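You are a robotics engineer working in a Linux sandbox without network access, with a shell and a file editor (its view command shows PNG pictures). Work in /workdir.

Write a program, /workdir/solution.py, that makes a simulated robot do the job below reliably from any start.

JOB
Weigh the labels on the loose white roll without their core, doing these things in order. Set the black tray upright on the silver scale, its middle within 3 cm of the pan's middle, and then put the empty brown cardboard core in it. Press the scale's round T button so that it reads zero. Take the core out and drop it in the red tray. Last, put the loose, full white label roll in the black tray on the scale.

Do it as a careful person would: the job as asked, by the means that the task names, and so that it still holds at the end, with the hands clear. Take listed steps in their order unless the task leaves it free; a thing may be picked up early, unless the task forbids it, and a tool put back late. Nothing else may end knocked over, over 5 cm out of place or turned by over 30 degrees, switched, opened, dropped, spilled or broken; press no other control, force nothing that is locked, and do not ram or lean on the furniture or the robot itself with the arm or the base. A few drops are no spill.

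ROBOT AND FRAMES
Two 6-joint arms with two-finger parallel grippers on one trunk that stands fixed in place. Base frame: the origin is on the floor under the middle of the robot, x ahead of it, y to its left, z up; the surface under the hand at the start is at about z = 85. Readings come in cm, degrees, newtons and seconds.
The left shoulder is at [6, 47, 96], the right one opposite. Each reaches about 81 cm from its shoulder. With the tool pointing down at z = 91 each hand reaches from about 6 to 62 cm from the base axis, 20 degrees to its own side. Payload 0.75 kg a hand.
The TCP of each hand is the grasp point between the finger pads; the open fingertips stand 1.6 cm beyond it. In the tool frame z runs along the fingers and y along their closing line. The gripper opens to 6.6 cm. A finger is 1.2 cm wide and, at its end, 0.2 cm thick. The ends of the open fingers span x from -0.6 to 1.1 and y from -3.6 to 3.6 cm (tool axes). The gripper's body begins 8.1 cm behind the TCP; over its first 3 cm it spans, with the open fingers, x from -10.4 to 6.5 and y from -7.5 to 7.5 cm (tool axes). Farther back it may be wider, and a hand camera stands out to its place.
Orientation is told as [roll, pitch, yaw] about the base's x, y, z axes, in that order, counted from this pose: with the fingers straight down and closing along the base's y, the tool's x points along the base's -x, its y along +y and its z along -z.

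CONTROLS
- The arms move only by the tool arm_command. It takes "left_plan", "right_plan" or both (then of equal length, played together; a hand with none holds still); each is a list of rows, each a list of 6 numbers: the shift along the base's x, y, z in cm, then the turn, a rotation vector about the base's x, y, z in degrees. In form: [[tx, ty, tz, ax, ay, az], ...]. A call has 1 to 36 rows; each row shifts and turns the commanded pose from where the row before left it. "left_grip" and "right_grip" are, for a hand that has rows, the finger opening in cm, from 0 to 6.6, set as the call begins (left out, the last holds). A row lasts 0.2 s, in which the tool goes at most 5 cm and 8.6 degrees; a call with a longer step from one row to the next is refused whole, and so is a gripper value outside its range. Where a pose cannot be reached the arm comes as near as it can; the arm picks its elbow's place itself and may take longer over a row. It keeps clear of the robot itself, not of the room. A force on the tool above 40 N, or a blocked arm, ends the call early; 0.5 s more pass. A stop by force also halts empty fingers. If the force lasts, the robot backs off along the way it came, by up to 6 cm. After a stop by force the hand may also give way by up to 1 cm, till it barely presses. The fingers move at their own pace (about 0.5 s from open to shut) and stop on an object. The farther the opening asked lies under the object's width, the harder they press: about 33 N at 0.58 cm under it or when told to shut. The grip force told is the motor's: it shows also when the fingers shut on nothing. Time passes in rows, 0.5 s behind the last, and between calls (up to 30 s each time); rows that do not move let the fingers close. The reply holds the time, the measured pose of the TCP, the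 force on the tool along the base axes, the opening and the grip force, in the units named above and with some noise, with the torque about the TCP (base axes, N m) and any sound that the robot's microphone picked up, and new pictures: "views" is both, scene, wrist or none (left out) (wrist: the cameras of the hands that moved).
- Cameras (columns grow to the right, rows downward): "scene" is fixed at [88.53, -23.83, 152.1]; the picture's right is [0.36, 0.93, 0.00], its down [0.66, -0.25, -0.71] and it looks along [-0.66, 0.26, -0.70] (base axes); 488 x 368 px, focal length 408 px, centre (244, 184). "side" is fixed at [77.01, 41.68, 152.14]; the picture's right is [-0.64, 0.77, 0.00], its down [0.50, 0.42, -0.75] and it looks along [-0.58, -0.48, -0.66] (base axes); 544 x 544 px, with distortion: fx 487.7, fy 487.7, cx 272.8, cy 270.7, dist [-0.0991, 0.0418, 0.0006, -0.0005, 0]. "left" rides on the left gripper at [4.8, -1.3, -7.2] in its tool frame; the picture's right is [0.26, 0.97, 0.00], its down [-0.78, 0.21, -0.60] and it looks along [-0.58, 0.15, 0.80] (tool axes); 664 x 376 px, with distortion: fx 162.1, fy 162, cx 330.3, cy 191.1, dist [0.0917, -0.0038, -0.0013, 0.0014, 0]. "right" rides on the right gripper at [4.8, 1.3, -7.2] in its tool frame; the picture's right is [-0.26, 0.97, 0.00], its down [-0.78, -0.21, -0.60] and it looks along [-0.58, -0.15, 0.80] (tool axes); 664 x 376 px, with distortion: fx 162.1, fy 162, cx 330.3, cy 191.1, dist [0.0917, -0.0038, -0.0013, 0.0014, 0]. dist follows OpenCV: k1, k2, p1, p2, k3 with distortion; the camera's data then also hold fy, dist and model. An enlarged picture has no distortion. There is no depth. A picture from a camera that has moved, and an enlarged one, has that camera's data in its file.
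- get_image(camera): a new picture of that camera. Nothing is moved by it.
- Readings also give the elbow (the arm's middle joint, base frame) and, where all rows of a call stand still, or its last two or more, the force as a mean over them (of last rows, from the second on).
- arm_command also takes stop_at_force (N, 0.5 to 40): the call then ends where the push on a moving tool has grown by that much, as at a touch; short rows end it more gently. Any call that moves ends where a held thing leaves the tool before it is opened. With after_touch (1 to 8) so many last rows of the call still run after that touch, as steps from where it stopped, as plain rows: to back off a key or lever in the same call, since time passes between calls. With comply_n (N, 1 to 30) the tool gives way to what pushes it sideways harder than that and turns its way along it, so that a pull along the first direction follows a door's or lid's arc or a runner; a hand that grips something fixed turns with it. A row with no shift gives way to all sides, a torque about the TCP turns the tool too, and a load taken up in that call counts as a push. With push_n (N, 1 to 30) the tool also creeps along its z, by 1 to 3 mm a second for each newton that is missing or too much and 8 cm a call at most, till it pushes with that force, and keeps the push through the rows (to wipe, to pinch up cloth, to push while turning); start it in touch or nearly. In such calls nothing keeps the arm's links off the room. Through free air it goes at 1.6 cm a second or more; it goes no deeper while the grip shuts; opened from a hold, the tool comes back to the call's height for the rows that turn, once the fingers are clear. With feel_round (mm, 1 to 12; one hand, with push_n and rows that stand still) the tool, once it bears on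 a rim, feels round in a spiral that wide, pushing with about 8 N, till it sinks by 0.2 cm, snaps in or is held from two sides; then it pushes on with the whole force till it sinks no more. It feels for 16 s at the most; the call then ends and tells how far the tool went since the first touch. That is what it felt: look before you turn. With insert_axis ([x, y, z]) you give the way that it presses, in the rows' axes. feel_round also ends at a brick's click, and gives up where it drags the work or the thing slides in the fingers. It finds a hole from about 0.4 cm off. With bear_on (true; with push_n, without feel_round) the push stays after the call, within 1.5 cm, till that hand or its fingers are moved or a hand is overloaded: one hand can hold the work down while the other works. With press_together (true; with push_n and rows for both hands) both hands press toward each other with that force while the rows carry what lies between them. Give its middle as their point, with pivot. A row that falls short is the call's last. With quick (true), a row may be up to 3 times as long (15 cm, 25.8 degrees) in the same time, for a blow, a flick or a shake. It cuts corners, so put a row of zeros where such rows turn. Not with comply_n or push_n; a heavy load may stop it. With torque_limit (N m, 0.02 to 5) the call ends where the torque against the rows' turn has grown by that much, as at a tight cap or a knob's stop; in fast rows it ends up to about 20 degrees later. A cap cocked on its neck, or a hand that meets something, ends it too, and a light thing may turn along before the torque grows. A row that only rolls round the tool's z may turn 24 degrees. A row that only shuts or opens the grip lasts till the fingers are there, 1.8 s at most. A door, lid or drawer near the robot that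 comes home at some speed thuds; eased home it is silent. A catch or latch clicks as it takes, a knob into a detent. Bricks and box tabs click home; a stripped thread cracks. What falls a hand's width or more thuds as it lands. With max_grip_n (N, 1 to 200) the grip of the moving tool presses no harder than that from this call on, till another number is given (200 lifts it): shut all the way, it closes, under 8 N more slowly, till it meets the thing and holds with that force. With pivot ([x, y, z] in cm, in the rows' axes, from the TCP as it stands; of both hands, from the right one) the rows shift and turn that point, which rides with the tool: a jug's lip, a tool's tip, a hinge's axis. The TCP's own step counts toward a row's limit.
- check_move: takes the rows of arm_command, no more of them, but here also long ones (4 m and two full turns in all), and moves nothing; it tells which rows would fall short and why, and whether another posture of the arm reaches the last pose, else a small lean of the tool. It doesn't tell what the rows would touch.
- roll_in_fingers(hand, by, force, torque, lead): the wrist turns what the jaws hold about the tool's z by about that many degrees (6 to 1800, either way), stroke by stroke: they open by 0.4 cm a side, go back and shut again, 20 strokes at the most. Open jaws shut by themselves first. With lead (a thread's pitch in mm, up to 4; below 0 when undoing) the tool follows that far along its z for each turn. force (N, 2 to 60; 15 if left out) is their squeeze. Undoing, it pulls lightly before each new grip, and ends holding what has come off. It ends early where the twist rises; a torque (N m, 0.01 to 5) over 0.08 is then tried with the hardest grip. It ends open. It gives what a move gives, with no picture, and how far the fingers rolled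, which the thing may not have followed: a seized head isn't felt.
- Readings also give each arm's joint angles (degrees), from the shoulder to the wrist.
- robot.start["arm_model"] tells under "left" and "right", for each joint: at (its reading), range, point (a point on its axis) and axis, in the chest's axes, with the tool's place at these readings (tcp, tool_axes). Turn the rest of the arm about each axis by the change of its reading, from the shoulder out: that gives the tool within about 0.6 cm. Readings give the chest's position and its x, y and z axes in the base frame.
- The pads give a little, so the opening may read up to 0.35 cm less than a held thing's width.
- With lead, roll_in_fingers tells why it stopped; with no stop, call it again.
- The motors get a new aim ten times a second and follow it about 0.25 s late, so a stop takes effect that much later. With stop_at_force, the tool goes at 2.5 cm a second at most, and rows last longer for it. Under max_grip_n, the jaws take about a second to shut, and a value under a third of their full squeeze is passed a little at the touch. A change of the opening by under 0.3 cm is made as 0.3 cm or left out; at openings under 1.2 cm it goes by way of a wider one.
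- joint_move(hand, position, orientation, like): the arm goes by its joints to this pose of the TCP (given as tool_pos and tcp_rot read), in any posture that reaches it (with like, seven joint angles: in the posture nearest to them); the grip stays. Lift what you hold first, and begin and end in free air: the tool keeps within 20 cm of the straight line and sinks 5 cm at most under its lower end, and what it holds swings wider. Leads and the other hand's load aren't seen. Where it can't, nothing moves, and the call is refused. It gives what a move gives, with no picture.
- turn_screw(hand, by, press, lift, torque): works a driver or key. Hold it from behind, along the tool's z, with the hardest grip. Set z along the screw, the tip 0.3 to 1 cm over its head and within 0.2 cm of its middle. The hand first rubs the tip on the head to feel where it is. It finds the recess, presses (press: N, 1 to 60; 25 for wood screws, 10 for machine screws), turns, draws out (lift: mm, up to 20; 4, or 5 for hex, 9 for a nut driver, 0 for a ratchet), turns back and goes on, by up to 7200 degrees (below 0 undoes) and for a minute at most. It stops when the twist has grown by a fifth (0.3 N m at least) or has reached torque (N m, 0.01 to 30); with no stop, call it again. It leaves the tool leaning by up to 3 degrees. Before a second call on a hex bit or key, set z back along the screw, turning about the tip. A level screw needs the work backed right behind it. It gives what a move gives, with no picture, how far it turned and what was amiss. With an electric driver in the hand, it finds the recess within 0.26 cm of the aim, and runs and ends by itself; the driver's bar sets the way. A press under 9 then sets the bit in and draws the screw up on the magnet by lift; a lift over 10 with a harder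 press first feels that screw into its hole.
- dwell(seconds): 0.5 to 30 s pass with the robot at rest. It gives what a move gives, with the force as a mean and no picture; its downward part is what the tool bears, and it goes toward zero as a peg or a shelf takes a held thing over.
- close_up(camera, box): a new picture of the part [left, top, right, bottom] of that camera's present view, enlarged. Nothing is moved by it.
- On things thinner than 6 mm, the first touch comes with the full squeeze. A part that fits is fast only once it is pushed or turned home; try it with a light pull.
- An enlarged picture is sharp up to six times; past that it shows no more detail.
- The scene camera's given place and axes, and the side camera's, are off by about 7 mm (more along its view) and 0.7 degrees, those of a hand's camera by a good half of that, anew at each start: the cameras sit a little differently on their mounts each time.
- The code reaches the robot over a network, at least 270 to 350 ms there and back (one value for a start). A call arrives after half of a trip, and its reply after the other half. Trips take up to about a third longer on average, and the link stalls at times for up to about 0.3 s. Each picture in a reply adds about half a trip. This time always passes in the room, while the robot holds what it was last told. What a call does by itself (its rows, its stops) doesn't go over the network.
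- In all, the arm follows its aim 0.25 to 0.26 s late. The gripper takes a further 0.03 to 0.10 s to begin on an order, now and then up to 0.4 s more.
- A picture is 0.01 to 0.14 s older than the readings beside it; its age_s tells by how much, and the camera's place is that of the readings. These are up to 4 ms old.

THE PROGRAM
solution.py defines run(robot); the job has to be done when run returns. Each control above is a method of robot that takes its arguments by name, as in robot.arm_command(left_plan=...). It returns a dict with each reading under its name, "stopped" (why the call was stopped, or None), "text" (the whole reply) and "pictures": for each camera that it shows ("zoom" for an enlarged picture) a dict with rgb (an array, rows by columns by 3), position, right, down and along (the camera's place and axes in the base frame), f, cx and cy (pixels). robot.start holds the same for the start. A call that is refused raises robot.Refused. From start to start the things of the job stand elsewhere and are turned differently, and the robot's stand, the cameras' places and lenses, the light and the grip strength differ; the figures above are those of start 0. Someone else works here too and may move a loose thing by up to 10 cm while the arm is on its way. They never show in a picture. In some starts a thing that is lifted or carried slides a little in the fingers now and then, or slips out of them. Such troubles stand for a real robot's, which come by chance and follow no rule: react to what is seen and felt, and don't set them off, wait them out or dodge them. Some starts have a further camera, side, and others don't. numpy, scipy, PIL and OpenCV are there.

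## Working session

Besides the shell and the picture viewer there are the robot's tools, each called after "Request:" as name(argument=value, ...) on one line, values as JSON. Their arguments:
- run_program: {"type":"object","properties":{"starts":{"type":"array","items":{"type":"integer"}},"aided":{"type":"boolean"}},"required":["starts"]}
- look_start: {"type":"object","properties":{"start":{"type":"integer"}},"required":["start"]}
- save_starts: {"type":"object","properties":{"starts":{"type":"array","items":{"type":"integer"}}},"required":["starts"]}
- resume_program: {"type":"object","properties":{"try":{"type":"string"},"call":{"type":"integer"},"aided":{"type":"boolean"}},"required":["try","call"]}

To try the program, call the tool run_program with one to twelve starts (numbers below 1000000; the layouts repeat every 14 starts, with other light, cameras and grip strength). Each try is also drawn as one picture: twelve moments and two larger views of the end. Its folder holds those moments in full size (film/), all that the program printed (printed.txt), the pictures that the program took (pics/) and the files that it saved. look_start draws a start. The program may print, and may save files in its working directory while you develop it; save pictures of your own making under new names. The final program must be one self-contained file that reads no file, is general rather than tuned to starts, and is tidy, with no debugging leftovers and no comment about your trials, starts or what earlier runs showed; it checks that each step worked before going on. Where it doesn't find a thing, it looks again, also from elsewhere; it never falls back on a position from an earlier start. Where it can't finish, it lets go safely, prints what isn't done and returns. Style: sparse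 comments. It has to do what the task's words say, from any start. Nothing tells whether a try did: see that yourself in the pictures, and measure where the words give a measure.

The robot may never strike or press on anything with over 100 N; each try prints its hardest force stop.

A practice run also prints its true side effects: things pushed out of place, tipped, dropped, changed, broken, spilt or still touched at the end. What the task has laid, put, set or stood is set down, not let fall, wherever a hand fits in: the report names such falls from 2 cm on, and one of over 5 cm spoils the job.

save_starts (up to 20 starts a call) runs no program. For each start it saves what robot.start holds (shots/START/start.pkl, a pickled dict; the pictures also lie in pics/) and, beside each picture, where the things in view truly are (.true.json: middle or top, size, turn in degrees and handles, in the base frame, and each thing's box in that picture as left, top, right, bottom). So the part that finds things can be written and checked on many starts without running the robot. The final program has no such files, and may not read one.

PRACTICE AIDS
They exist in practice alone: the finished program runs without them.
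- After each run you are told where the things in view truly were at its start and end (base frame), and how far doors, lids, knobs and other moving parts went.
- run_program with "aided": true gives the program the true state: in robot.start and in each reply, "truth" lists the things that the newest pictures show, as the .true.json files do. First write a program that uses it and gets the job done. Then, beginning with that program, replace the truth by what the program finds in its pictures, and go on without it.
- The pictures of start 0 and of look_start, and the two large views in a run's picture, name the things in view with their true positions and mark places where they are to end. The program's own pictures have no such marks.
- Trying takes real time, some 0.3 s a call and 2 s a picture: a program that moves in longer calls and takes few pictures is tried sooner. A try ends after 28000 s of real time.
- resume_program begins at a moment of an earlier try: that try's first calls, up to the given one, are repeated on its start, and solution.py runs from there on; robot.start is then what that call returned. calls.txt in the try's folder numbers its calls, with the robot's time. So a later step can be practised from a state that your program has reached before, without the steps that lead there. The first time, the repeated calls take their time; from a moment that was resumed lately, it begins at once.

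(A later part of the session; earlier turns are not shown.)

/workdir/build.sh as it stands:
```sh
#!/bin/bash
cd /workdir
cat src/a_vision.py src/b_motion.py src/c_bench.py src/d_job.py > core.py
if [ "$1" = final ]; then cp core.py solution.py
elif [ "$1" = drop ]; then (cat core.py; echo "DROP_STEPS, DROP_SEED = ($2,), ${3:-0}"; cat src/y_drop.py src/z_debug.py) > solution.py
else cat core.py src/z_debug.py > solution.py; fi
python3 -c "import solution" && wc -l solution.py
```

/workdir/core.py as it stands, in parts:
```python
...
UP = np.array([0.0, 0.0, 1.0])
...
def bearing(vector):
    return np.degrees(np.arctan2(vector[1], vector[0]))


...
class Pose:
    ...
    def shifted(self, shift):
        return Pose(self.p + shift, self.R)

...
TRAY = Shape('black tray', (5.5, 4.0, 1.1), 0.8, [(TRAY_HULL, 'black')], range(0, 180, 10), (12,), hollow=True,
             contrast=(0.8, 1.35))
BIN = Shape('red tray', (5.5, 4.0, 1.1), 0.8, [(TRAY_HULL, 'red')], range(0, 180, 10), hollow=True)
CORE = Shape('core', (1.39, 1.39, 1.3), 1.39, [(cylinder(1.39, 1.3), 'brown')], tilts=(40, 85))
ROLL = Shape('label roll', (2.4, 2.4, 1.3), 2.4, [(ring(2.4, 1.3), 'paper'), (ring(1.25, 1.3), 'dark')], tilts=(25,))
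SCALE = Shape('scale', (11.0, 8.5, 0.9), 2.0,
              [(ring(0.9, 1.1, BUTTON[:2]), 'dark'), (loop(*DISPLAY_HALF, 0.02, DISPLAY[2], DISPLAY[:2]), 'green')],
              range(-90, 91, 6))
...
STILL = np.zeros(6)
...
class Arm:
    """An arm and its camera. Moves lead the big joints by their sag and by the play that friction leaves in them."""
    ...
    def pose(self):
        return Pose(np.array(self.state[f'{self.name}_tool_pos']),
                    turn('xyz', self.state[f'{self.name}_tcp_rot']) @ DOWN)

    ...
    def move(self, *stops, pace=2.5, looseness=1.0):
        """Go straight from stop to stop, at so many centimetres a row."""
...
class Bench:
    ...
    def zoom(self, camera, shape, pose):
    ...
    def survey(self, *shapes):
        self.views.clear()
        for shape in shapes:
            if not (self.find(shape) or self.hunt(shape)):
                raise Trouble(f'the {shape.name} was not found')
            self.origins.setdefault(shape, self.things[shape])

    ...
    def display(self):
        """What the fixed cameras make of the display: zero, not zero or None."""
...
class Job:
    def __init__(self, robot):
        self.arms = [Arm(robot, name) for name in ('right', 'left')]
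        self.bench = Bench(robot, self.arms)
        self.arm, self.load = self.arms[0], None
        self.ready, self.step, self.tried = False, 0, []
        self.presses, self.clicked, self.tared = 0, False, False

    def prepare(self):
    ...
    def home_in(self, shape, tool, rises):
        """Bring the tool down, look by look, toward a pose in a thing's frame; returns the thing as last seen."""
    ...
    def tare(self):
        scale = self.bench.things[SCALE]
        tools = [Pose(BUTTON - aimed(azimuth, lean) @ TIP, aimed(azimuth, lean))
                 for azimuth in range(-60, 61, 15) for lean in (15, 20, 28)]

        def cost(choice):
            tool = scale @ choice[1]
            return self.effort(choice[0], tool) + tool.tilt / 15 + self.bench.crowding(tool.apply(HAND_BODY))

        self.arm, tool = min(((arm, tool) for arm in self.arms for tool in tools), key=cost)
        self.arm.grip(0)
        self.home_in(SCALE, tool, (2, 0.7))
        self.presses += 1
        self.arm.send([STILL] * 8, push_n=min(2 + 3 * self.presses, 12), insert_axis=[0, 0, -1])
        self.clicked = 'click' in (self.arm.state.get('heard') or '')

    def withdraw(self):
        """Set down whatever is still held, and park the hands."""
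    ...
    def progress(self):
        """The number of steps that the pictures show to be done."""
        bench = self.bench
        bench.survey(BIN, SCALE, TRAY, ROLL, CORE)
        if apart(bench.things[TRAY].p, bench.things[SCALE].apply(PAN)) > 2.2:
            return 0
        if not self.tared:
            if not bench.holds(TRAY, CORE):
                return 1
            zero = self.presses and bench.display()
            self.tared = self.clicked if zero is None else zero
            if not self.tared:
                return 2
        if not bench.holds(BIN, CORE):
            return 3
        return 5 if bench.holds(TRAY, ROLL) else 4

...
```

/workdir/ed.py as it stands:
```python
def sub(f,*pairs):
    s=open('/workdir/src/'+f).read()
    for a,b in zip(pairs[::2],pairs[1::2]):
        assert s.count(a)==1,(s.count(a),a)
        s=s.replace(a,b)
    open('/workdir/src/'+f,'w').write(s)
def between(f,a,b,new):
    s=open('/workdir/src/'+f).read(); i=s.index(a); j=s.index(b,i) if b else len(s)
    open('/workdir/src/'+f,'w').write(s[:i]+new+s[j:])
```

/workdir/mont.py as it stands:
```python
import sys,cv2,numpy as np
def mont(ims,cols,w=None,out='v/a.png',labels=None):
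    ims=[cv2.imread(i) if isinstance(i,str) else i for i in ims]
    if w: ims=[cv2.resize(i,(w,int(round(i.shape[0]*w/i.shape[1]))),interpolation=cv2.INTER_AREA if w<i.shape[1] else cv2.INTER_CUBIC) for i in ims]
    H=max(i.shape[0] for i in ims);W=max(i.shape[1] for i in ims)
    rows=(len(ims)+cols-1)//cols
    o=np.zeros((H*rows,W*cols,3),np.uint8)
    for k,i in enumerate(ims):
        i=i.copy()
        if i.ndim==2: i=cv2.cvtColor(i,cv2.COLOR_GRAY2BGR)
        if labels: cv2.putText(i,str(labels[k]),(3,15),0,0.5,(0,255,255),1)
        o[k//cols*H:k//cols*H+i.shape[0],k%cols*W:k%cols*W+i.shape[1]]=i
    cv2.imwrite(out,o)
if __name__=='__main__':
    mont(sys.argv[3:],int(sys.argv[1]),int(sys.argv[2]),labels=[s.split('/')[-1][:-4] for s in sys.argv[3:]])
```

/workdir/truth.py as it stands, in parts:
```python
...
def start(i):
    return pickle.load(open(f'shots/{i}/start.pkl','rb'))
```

View /workdir/v/a.png

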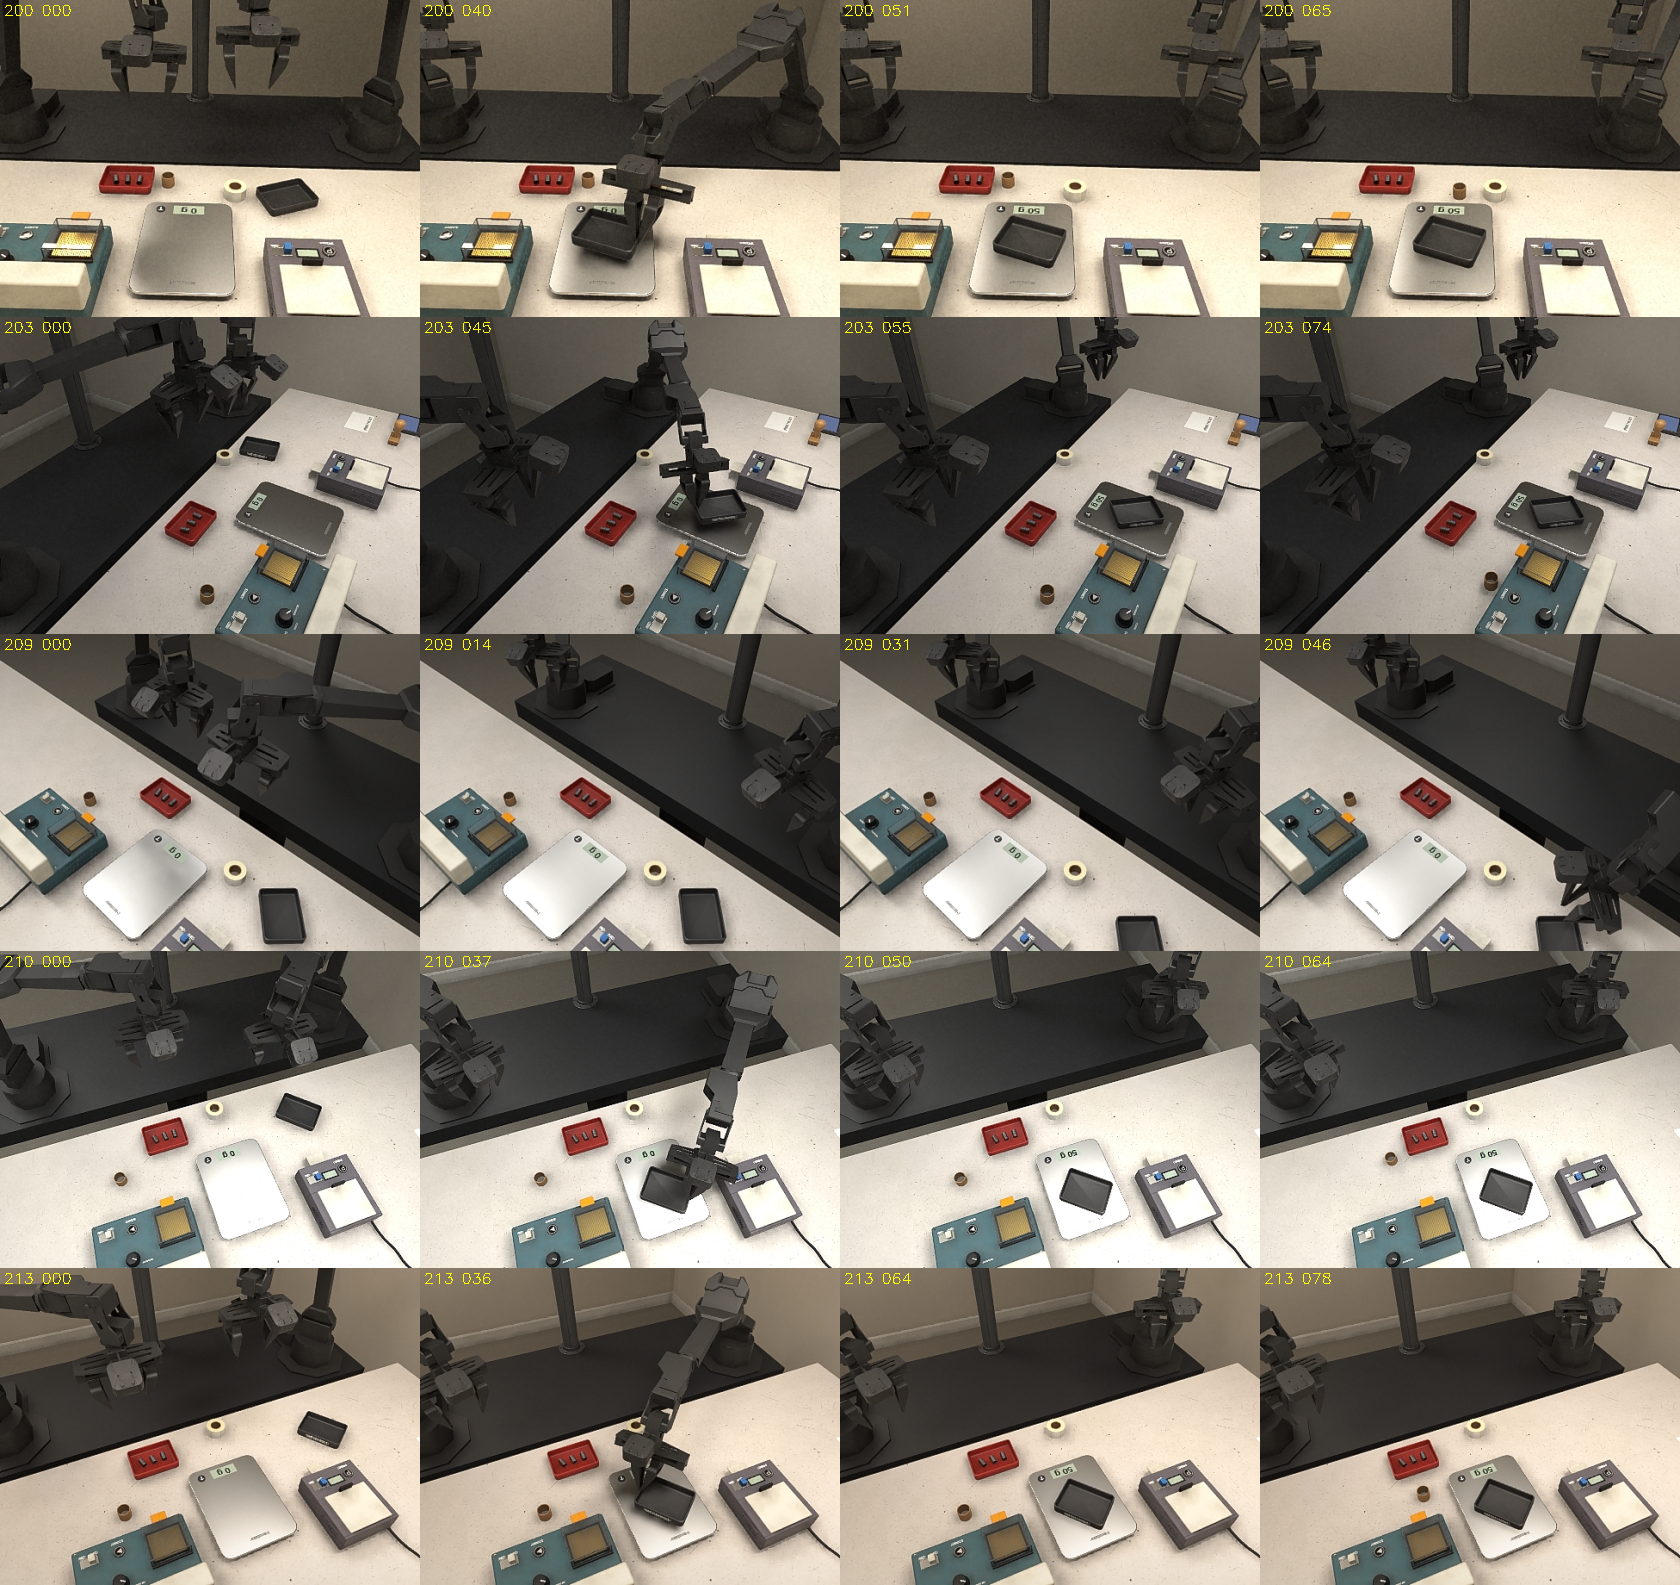

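```bash
cd /workdir; cat > solution.py <<'E'
import numpy as np
def show(r):
    print(r['clock'], r['right_tool_pos'], r['right_force'], r.get('heard'), [ {k:t[k] for k in t if k!='box'} for t in r.get('truth',[]) if 'tare' in t['name']])
def run(robot):
    print(robot.start['text'][:60]); show(robot.start)
    show(robot.close_up(camera='scene', box=[250,215,330,275]))
    robot.close_up(camera='side', box=[200,290,300,390])
    show(robot.get_image(camera='right'))
E
```

```text
(no output)
```

Request:
resume_program(try="022_start202", call=112, aided=true)

```text
start 202: the program crashed; ended at 143 s after 1 calls; force stops 0; side effects: scale tare is still touched; picture: runs/024_start202/film.png
truly, at the start (base frame, cm): weighing tray middle [40.2, 25.4, 86.1], turned -34.0 degrees; parts scale pan top [54.8, -5.0, 86.8], turned -90.0 degrees; empty label core middle [41.6, -30.4, 86.3], turned -34.0 degrees; parts scale tare button middle [44.4, -10.5, 86.9], slid to -0.0 (shut 0.0, open 0.2); reject tray middle [34.0, -19.0, 86.1], turned -90.0 degrees; spare label roll middle [34.3, 5.6, 86.3], turned -70.0 degrees; 1000 microfarad 16 volt radial capacitor middle [34.0, -21.6, 86.0], turned 16.0 degrees; 1000 microfarad 16 volt radial capacitor middle [34.0, -19.0, 86.0], turned 8.0 degrees; 1000 microfarad 16 volt radial capacitor middle [34.0, -16.4, 86.0], turned 0.0 degrees; tester cover middle [56.4, -22.8, 92.0], turned to -0.0 degrees (shut 0.0, open 100.0); tester start key middle [55.8, -31.5, 90.2], slid to -0.0 (shut 0.0, open 0.2); tester switch middle [55.5, -36.3, 90.8], slid to 0.0 (shut 0.0, open 1.4); parts scale middle [53.0, -5.0, 85.9], turned -90.0 degrees; tester dial middle [61.8, -32.5, 90.9], turned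 to 0.0 degrees (shut 0.0, open 120.0); capacitor tester middle [61.0, -29.0, 90.0], turned -90.0 degrees; printer switch middle [58.3, 11.7, 91.3], slid to 0.0 (shut 0.0, open 1.4)
truly, at the end (base frame, cm): weighing tray middle [54.7, -6.1, 87.9], turned -60.0 degrees; parts scale pan top [54.8, -5.0, 86.8], turned -90.0 degrees; empty label core middle [55.0, -6.1, 88.5], turned -25.0 degrees; parts scale tare button middle [44.4, -10.5, 86.9], slid to -0.0 (shut 0.0, open 0.2); reject tray middle [34.0, -19.0, 86.1], turned -90.0 degrees; spare label roll middle [34.3, 5.6, 86.3], turned -70.0 degrees; parts scale middle [53.0, -5.0, 85.9], turned -90.0 degrees; 1000 microfarad 16 volt radial capacitor middle [34.0, -16.4, 86.0], turned 0.0 degrees; 1000 microfarad 16 volt radial capacitor middle [34.0, -19.0, 86.0], turned 8.0 degrees; 1000 microfarad 16 volt radial capacitor middle [34.0, -21.6, 86.0], turned 16.0 degrees; tester cover middle [56.4, -22.8, 92.0], turned to -0.0 degrees (shut 0.0, open 100.0); tester start key middle [55.8, -31.5, 90.2], slid to -0.0 (shut 0.0, open 0.2); printer switch middle [58.3, 11.7, 91.3], slid to 0.0 (shut 0.0, open 1.4); capacitor tester middle [61.0, -29.0, 90.0], turned -90.0 degrees; tester dial middle [61.8, -32.5, 90.9], turned to 0.0 degrees (shut 0.0, open 120.0); tester switch middle [55.5, -36.3, 90.8], slid to 0.0 (shut 0.0, open 1.4)
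truly, parts that move: parts scale tare button slides from 0 (shut) to 2 (open) mm: -0 at the start, -0 to -0 on the way, -0 at the end; tester cover turns from 0 (shut) to 100 (open) degrees: -0 at the start, -0 to -0 on the way, -0 at the end; tester start key slides from 0 (shut) to 2 (open) mm: -0 at the start, -0 to -0 on the way, -0 at the end; tester switch slides from 0 (shut) to 14 (open) mm: 0 at the start, 0 to 0 on the way, 0 at the end; tester dial turns from 0 (shut) to 120 (open) degrees: 0 at the start, 0 to 0 on the way, 0 at the end; printer switch slides from 0 (shut) to 14 (open) mm: 0 at the start, 0 to 0 on the way, 0 at the end; print key slides from 0 (shut) to 2 (open) mm: -0 at the start, -0 to -0 on the way, -0 at the end; printer lid turns from 0 (shut) to 100 (open) degrees: -0 at the start, -0 to -0 on the way, -0 at the end
clock: 141.9
left_tool_pos: [23.76, 33.43, 104.01]
left_tcp_
141.9 [45.06, -9.82, 89.0] [5.7, 5.2, 4.8] None [{'name': 'parts scale tare button', 'centre': [44.4, -10.5, 86.9], 'handles': [[44.4, -10.5, 87.1]], 'moves': 'slides', 'axis': [0.0, 0.0, -1.0], 'now': -0.0, 'shut_open': [0.0, 0.2]}]
Traceback (most recent call last):
  File "solution.py", line 6, in run
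    show(robot.close_up(camera='scene', box=[250,215,330,275]))
    ~~~~^^^^^^^^^^^^^^^^^^^^^^^^^^^^^^^^^^^^^^^^^^^^^^^^^^^^^^^
  File "solution.py", line 3, in show
    print(r['clock'], r['right_tool_pos'], r['right_force'], r.get('heard'), [ {k:t[k] for k in t if k!='box'} for t in r.get('truth',[]) if 'tare' in t['name']])
          ~^^^^^^^^^
KeyError: 'clock'
```

```bash
cd /workdir; cat > solution.py <<'E'
import numpy as np
def show(r):
    print(r['clock'], r['right_tool_pos'], r['right_tcp_rot'], r['right_force'], r.get('heard'), [t['now'] for t in r.get('truth',[]) if 'tare' in t['name']])
def look(robot):
    robot.close_up(camera='scene', box=[250,215,330,275])
    robot.close_up(camera='side', box=[200,290,300,390])
def run(robot):
    show(robot.start); look(robot)
    r=robot.arm_command(right_plan=[[0]*6]*8,push_n=5,insert_axis=[0,0,-1]); show(r); print(r['text'].split('chest axes')[1]); look(robot)
E
sed -n 1,400p src/b_motion.py
```

```text
# Arms

LINK, WRIST = 30.3, 20.0
STILL = np.zeros(6)
DOWN = np.diag([-1.0, 1.0, -1.0])
PINCH = np.array([0.24, 0.0, 0.6])
TIP = np.array([0.5, 0.0, 1.6])
HAND_BODY = np.array([[6.5, y, -8.1] for y in (-3, 0, 3)] + [[2, y, -8.1] for y in (-7.5, 7.5)])


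class Trouble(Exception):
    """A step did not go as planned; the hand has to withdraw and look again."""


def aimed(azimuth, lean):
    """Tool axes with the fingers pointing down and, by the lean, forward along the azimuth."""
    return turn('yz', [-lean, azimuth]) @ DOWN


def above(tool, rise):
    """The pose from which the tool comes down to this one, a little behind it."""
    return tool.shifted(rise * (UP - 0.8 * tool.R[:, 2] * [1, 1, 0]))


class Arm:
    """An arm and its camera. Moves lead the big joints by their sag and by the play that friction leaves in them."""

    def __init__(self, robot, name):
        self.robot, self.name, self.state = robot, name, robot.start
        self.shoulder = np.add(robot.start['arm_model'][name]['point'][1], robot.start['chest position'])
        self.side = np.sign(self.shoulder[1])
        self.slack = np.zeros(3)
        self.mount, self.white = np.zeros(3), None

    @property
    def pose(self):
        return Pose(np.array(self.state[f'{self.name}_tool_pos']),
                    turn('xyz', self.state[f'{self.name}_tcp_rot']) @ DOWN)

    @property
    def gap(self):
        return self.state[f'{self.name}_finger_gap']

    def posture(self, tool):
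        """The waist, shoulder and elbow angles for a tool pose, and the wrist's distance from the shoulder."""
        wrist = tool.p - WRIST * tool.R[:, 2] - self.shoulder
        span = np.linalg.norm(wrist)
        rise, fold = np.degrees([np.arcsin(wrist[2] / span), np.arccos(min(1.0, span / 2 / LINK))])
        return np.array([bearing(wrist), rise + fold, -2 * fold]), span

    def strain(self, tool):
        """A cost that grows toward full stretch, a straight or sharply bent wrist and a hand turned aside."""
        (waist, upper, elbow), span = self.posture(tool)
        bend = np.degrees(np.arccos(turn('yz', [-upper - elbow, waist])[:, 0] @ tool.R[:, 2]))
        if span > 2 * LINK - 0.5 or bend > 100:
            return np.inf
        azimuth = bearing(tool.R[:, 2])
        excess = [(span - 55.5) / 1.5, (22 - bend) / 7, (abs(azimuth) - 50) / 30, abs(wrap(azimuth - waist)) / 70]
        return np.sum(np.maximum(excess, 0) ** 2)

    def lead(self, tool, looseness):
        (waist, upper, _), _ = self.posture(tool)
        across = heading(waist - 90)
        elbow = self.shoulder + LINK * turn('yz', [-upper, waist])[:, 0]
        twists = [np.r_[np.radians(np.cross(axis, tool.p - point)), axis]
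                  for axis, point in ((UP, self.shoulder), (across, self.shoulder), (across, elbow))]
        reach = apart(tool.p, self.shoulder)
        play, sag = np.array([0.12, 0.125 + 0.0185 * reach, 0.42]), np.array([0, 0.022 * reach, 0])
        return (looseness * play * self.slack + sag) @ twists

    def send(self, rows, **options):
        for first in range(0, len(rows), 36):
            plan = np.array(rows[first:first + 36]).tolist()
            self.state = self.robot.arm_command(**{f'{self.name}_plan': plan}, **options)
            if self.state['stopped']:
                raise Trouble(self.state['stopped'])

    def move(self, *stops, pace=2.5, looseness=1.0):
        """Go straight from stop to stop, at so many centimetres a row."""
        tool, rows = self.pose, []
        for stop in stops:
            step = tool.step_to(stop)
            count = int(max(np.linalg.norm(step[:3]) / pace, np.linalg.norm(step[3:]) / 5)) + 1
            for _ in range(count):
                row, after = step / count - self.lead(tool, looseness), tool.stepped(step / count)
                self.slack = np.clip(self.slack + (self.posture(after)[0] - self.posture(tool)[0]) / 0.15, -1, 1)
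                tool = after
                row += self.lead(tool, looseness)
                parts = int(max(np.linalg.norm(row[:3]) / 4.8, np.linalg.norm(row[3:]) / 8.4)) + 1
                rows += [row / parts] * parts
        self.send(rows)

    def settle(self, tool, tolerance=0.25, pace=1.2):
        """Go to a pose and correct by the readings; ease off after an overshoot, and where the hand bears down."""
        before, looseness = np.full(3, 100.0), 1.0
        for _ in range(6):
            miss, twist = np.split(self.pose.step_to(tool), 2)
            if np.linalg.norm(miss) < tolerance and np.linalg.norm(twist) < 2:
                return
            if miss[2] < 0 and self.state[f'{self.name}_force'][2] > 14:
                self.move(self.pose.shifted(-miss[2] * UP), pace=pace)
                break
            if miss @ before < -0.7 * before @ before:
                looseness *= 0.7
            before = miss
            self.move(tool, pace=pace, looseness=looseness)
        if np.linalg.norm(self.pose.p - tool.p) > tolerance + 0.5:
            raise Trouble(f'the {self.name} hand did not get where it was sent')

    def grip(self, opening, force=200):
        self.send([STILL] * (3 if opening else 7), **{f'{self.name}_grip': min(opening, 6.6)}, max_grip_n=force)

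    def picture(self):
        self.send([STILL], views='wrist')
        return self.state['pictures'][self.name]

    def view(self):
        view = View(self.picture(), self.white, self.pose.R @ self.mount)
        for side in (-1, 1):
            view.hide(self.pose.apply(finger(side, self.gap, 8)), 3)
        return view

    def calibrate(self):
        """Find how the camera sits on its mount, from the open fingertips in its picture."""
        view, tool = View(self.picture()), self.pose
        tips = Shape('fingertips', (), 0, [(finger(side, self.gap, 2.3), 'dark') for side in (-1, 1)])
        rim, normals = map(np.vstack, zip(*(view.outline(tool.apply(points), 0.25) for points, _ in tips.contours)))
        shifts = np.mgrid[-1.6:1.7:0.2, -1.6:1.7:0.2, -1.8:1.9:0.3].reshape(3, -1).T
        pixels = view.project(rim + shifts[:, None])
        contrast = np.clip(view.sample('dark', pixels - 2 * normals) - view.sample('dark', pixels + 2 * normals), -1, 1)
        seen, share = fit(view, tips, tool.shifted(shifts[contrast.mean(axis=1).argmax()]), (1, 1, 0.2, 0.2), 0.4)
        self.mount, self.white = (tool.p - seen.p) @ tool.R, view.white
        return share > 0.55

    def park(self):
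        """Lift the hand clear and take it out of the fixed cameras' way."""
        if self.pose.p[2] < TABLE + 12:
            self.move(above(self.pose, 3), pace=1.0)
            self.move(above(self.pose, 8))
        rest = Pose(np.array([24, 33 * self.side, TABLE + 19]), aimed(-20 * self.side, 5))
        if apart(self.pose.p, rest.p) > 2:
            self.move(rest, pace=3.5)
```

Request:
resume_program(try="022_start202", call=111, aided=true)

```text
start 202: the program ran to its end; ended at 144 s after 5 calls; force stops 0; side effects: scale tare is still touched; picture: runs/025_start202/film.png
truly, at the start (base frame, cm): weighing tray middle [40.2, 25.4, 86.1], turned -34.0 degrees; parts scale pan top [54.8, -5.0, 86.8], turned -90.0 degrees; empty label core middle [41.6, -30.4, 86.3], turned -34.0 degrees; parts scale tare button middle [44.4, -10.5, 86.9], slid to -0.0 (shut 0.0, open 0.2); reject tray middle [34.0, -19.0, 86.1], turned -90.0 degrees; spare label roll middle [34.3, 5.6, 86.3], turned -70.0 degrees; 1000 microfarad 16 volt radial capacitor middle [34.0, -21.6, 86.0], turned 16.0 degrees; 1000 microfarad 16 volt radial capacitor middle [34.0, -19.0, 86.0], turned 8.0 degrees; 1000 microfarad 16 volt radial capacitor middle [34.0, -16.4, 86.0], turned 0.0 degrees; tester cover middle [56.4, -22.8, 92.0], turned to -0.0 degrees (shut 0.0, open 100.0); tester start key middle [55.8, -31.5, 90.2], slid to -0.0 (shut 0.0, open 0.2); tester switch middle [55.5, -36.3, 90.8], slid to 0.0 (shut 0.0, open 1.4); parts scale middle [53.0, -5.0, 85.9], turned -90.0 degrees; tester dial middle [61.8, -32.5, 90.9], turned to 0.0 degrees (shut 0.0, open 120.0); capacitor tester middle [61.0, -29.0, 90.0], turned -90.0 degrees; printer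 switch middle [58.3, 11.7, 91.3], slid to 0.0 (shut 0.0, open 1.4)
truly, at the end (base frame, cm): weighing tray middle [54.7, -6.1, 87.9], turned -60.0 degrees; parts scale pan top [54.8, -5.0, 86.8], turned -90.0 degrees; empty label core middle [55.0, -6.1, 88.5], turned -25.0 degrees; parts scale tare button middle [44.4, -10.5, 86.9], slid to -0.0 (shut 0.0, open 0.2); reject tray middle [34.0, -19.0, 86.1], turned -90.0 degrees; spare label roll middle [34.3, 5.6, 86.3], turned -70.0 degrees; parts scale middle [53.0, -5.0, 85.9], turned -90.0 degrees; 1000 microfarad 16 volt radial capacitor middle [34.0, -16.4, 86.0], turned 0.0 degrees; 1000 microfarad 16 volt radial capacitor middle [34.0, -19.0, 86.0], turned 8.0 degrees; 1000 microfarad 16 volt radial capacitor middle [34.0, -21.6, 86.0], turned 16.0 degrees; tester cover middle [56.4, -22.8, 92.0], turned to -0.0 degrees (shut 0.0, open 100.0); tester start key middle [55.8, -31.5, 90.2], slid to -0.0 (shut 0.0, open 0.2); printer switch middle [58.3, 11.7, 91.3], slid to 0.0 (shut 0.0, open 1.4); capacitor tester middle [61.0, -29.0, 90.0], turned -90.0 degrees; tester dial middle [61.8, -32.5, 90.9], turned to 0.0 degrees (shut 0.0, open 120.0); tester switch middle [55.5, -36.3, 90.8], slid to 0.0 (shut 0.0, open 1.4)
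truly, parts that move: parts scale tare button slides from 0 (shut) to 2 (open) mm: -0 at the start, -0 to -0 on the way, -0 at the end; tester cover turns from 0 (shut) to 100 (open) degrees: -0 at the start, -0 to -0 on the way, -0 at the end; tester start key slides from 0 (shut) to 2 (open) mm: -0 at the start, -0 to -0 on the way, -0 at the end; tester switch slides from 0 (shut) to 14 (open) mm: 0 at the start, 0 to 0 on the way, 0 at the end; tester dial turns from 0 (shut) to 120 (open) degrees: 0 at the start, 0 to 0 on the way, 0 at the end; printer switch slides from 0 (shut) to 14 (open) mm: 0 at the start, 0 to 0 on the way, 0 at the end; print key slides from 0 (shut) to 2 (open) mm: -0 at the start, -0 to -0 on the way, -0 at the end; printer lid turns from 0 (shut) to 100 (open) degrees: -0 at the start, -0 to -0 on the way, -0 at the end
139.5 [44.55, -10.32, 89.12] [-0.1, -18.9, 49.5] [0.1, -1.8, -6.4] None [-0.0]
142.9 [45.02, -9.85, 88.94] [-0.3, -21.6, 49.5] [5.8, 4.5, 5.0] None [-0.0]
: [[1.0, 0.0, 0.0], [0.0, 1.0, 0.0], [0.0, 0.0, 1.0]]
```

```bash
cd /workdir; ls runs/025_start202/pics | tr '\n' ' '; cat > t33.py <<'E'
import cv2,numpy as np,glob,sys
from mont import mont
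fs=sorted(glob.glob(f'runs/{sys.argv[1]}/pics/*_zoom.png'))[-int(sys.argv[2]):]
ims=[cv2.resize(cv2.imread(f),(640,520)) for f in fs]
mont(ims,2,640,out='v/a.png',labels=[f[-12:-9] for f in fs])
E
python3 t33.py 025_start202 4
```

```text
136_zoom.json 136_zoom.png 137_zoom.json 137_zoom.png 139_zoom.json 139_zoom.png 140_zoom.json 140_zoom.png 
```

View /workdir/v/a.png

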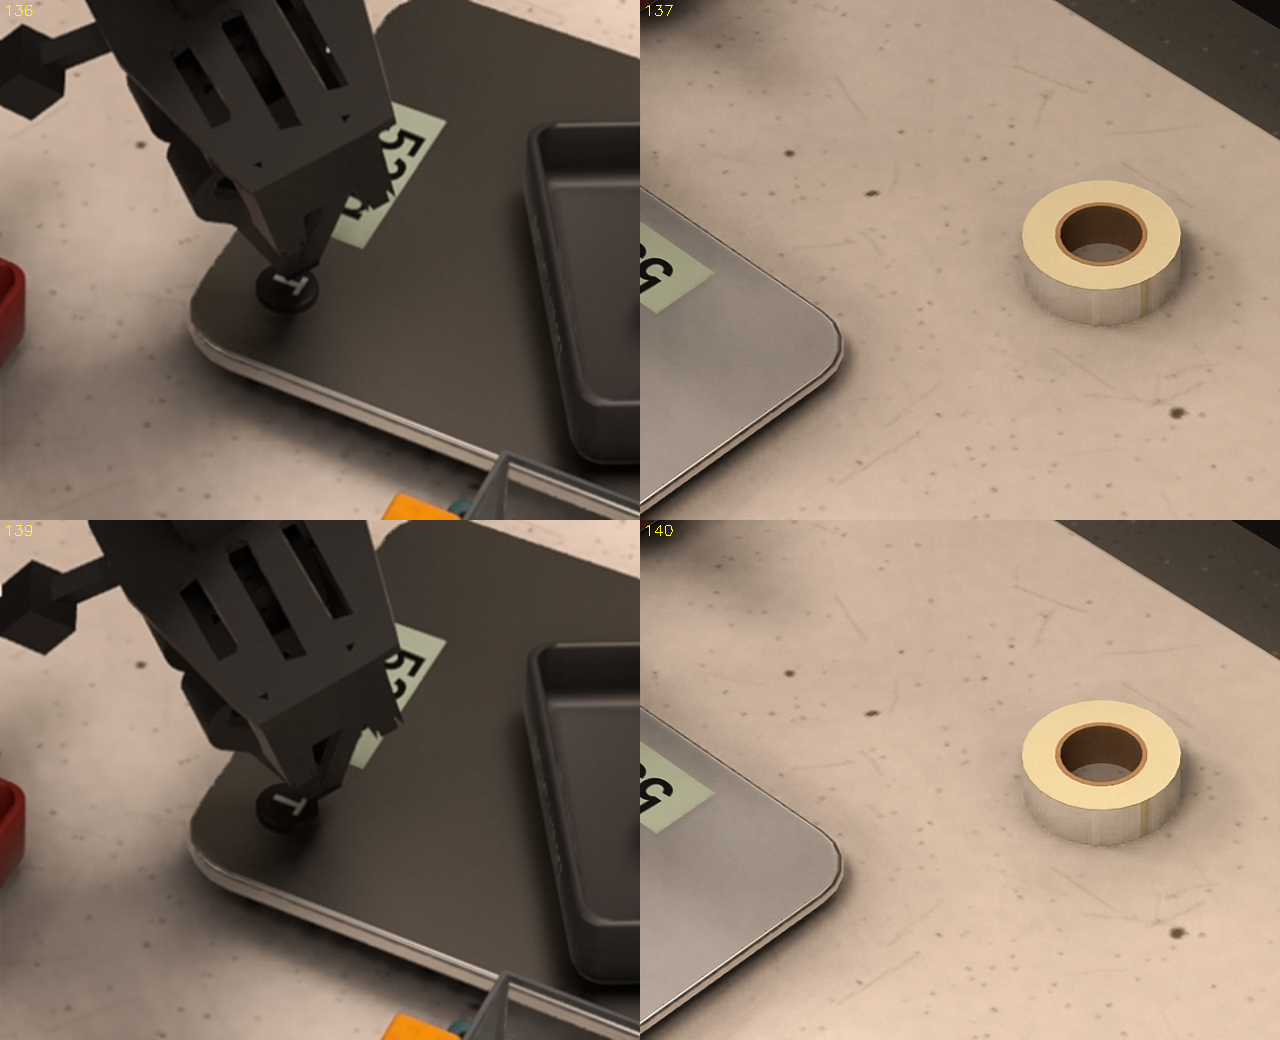

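```bash
cd /workdir; cp -r src src_bak3; python3 - <<'E'
from ed import *
sub('d_job.py',
"""        self.home_in(SCALE, tool, (2, 0.7))
        self.presses += 1
        self.arm.send([STILL] * 8, push_n=min(2 + 3 * self.presses, 12), insert_axis=[0, 0, -1])
        self.clicked = 'click' in (self.arm.state.get('heard') or '')
""",
"""        touch = self.home_in(SCALE, tool, (2, 0.7)) @ tool
        self.pressed = True
        for depth in (0.3, 0.5, 0.75, 1.0):
            self.arm.move(touch.shifted(-depth * UP), pace=0.4)
            self.clicked = 'click' in (self.arm.state.get('heard') or '')
            if self.clicked:
                break
""",
"self.presses, self.clicked, self.tared = 0, False, False","self.pressed = self.clicked = self.tared = False",
"zero = self.presses and bench.display()","zero = self.pressed and bench.display()")
E
cat > src/x_tare.py <<'E'


def run(robot):
    job = Job(robot); job.withdraw(); job.prepare(); job.bench.survey(BIN, SCALE, TRAY, ROLL, CORE)
    log = []
    send = Arm.send
    def spy(self, rows, **o):
        send(self, rows, **o); log.append(self.state)
    Arm.send = spy
    hi = Job.home_in
    def home(self, shape, tool, rises):
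        s = hi(self, shape, tool, rises); log.clear(); job.touch = s @ tool; return s
    Job.home_in = home
    for k in range(8):
        try:
            job.tare()
            a = job.arm; n = a.name; e = a.pose.p - job.touch.p
            now = [t['now'] for t in a.state.get('truth', []) if 'tare' in t['name']]
            print(n[0], '%d/%d' % (bearing(job.touch.R[:, 2]), job.touch.tilt), 'n', len(log), 'OK' if job.clicked else 'MISS', 'e', e.round(1), 'F', a.state[n + '_force'][2], end=' | ')
            z = job.bench.zoom('scene', SCALE, job.bench.things[SCALE])
        except Trouble as t:
            print('T', t, end=' | ')
        job.withdraw(); job.bench.survey(SCALE)
E
./build.sh final; cat core.py src/x_tare.py > solution.py
```

```text
999 solution.py
```

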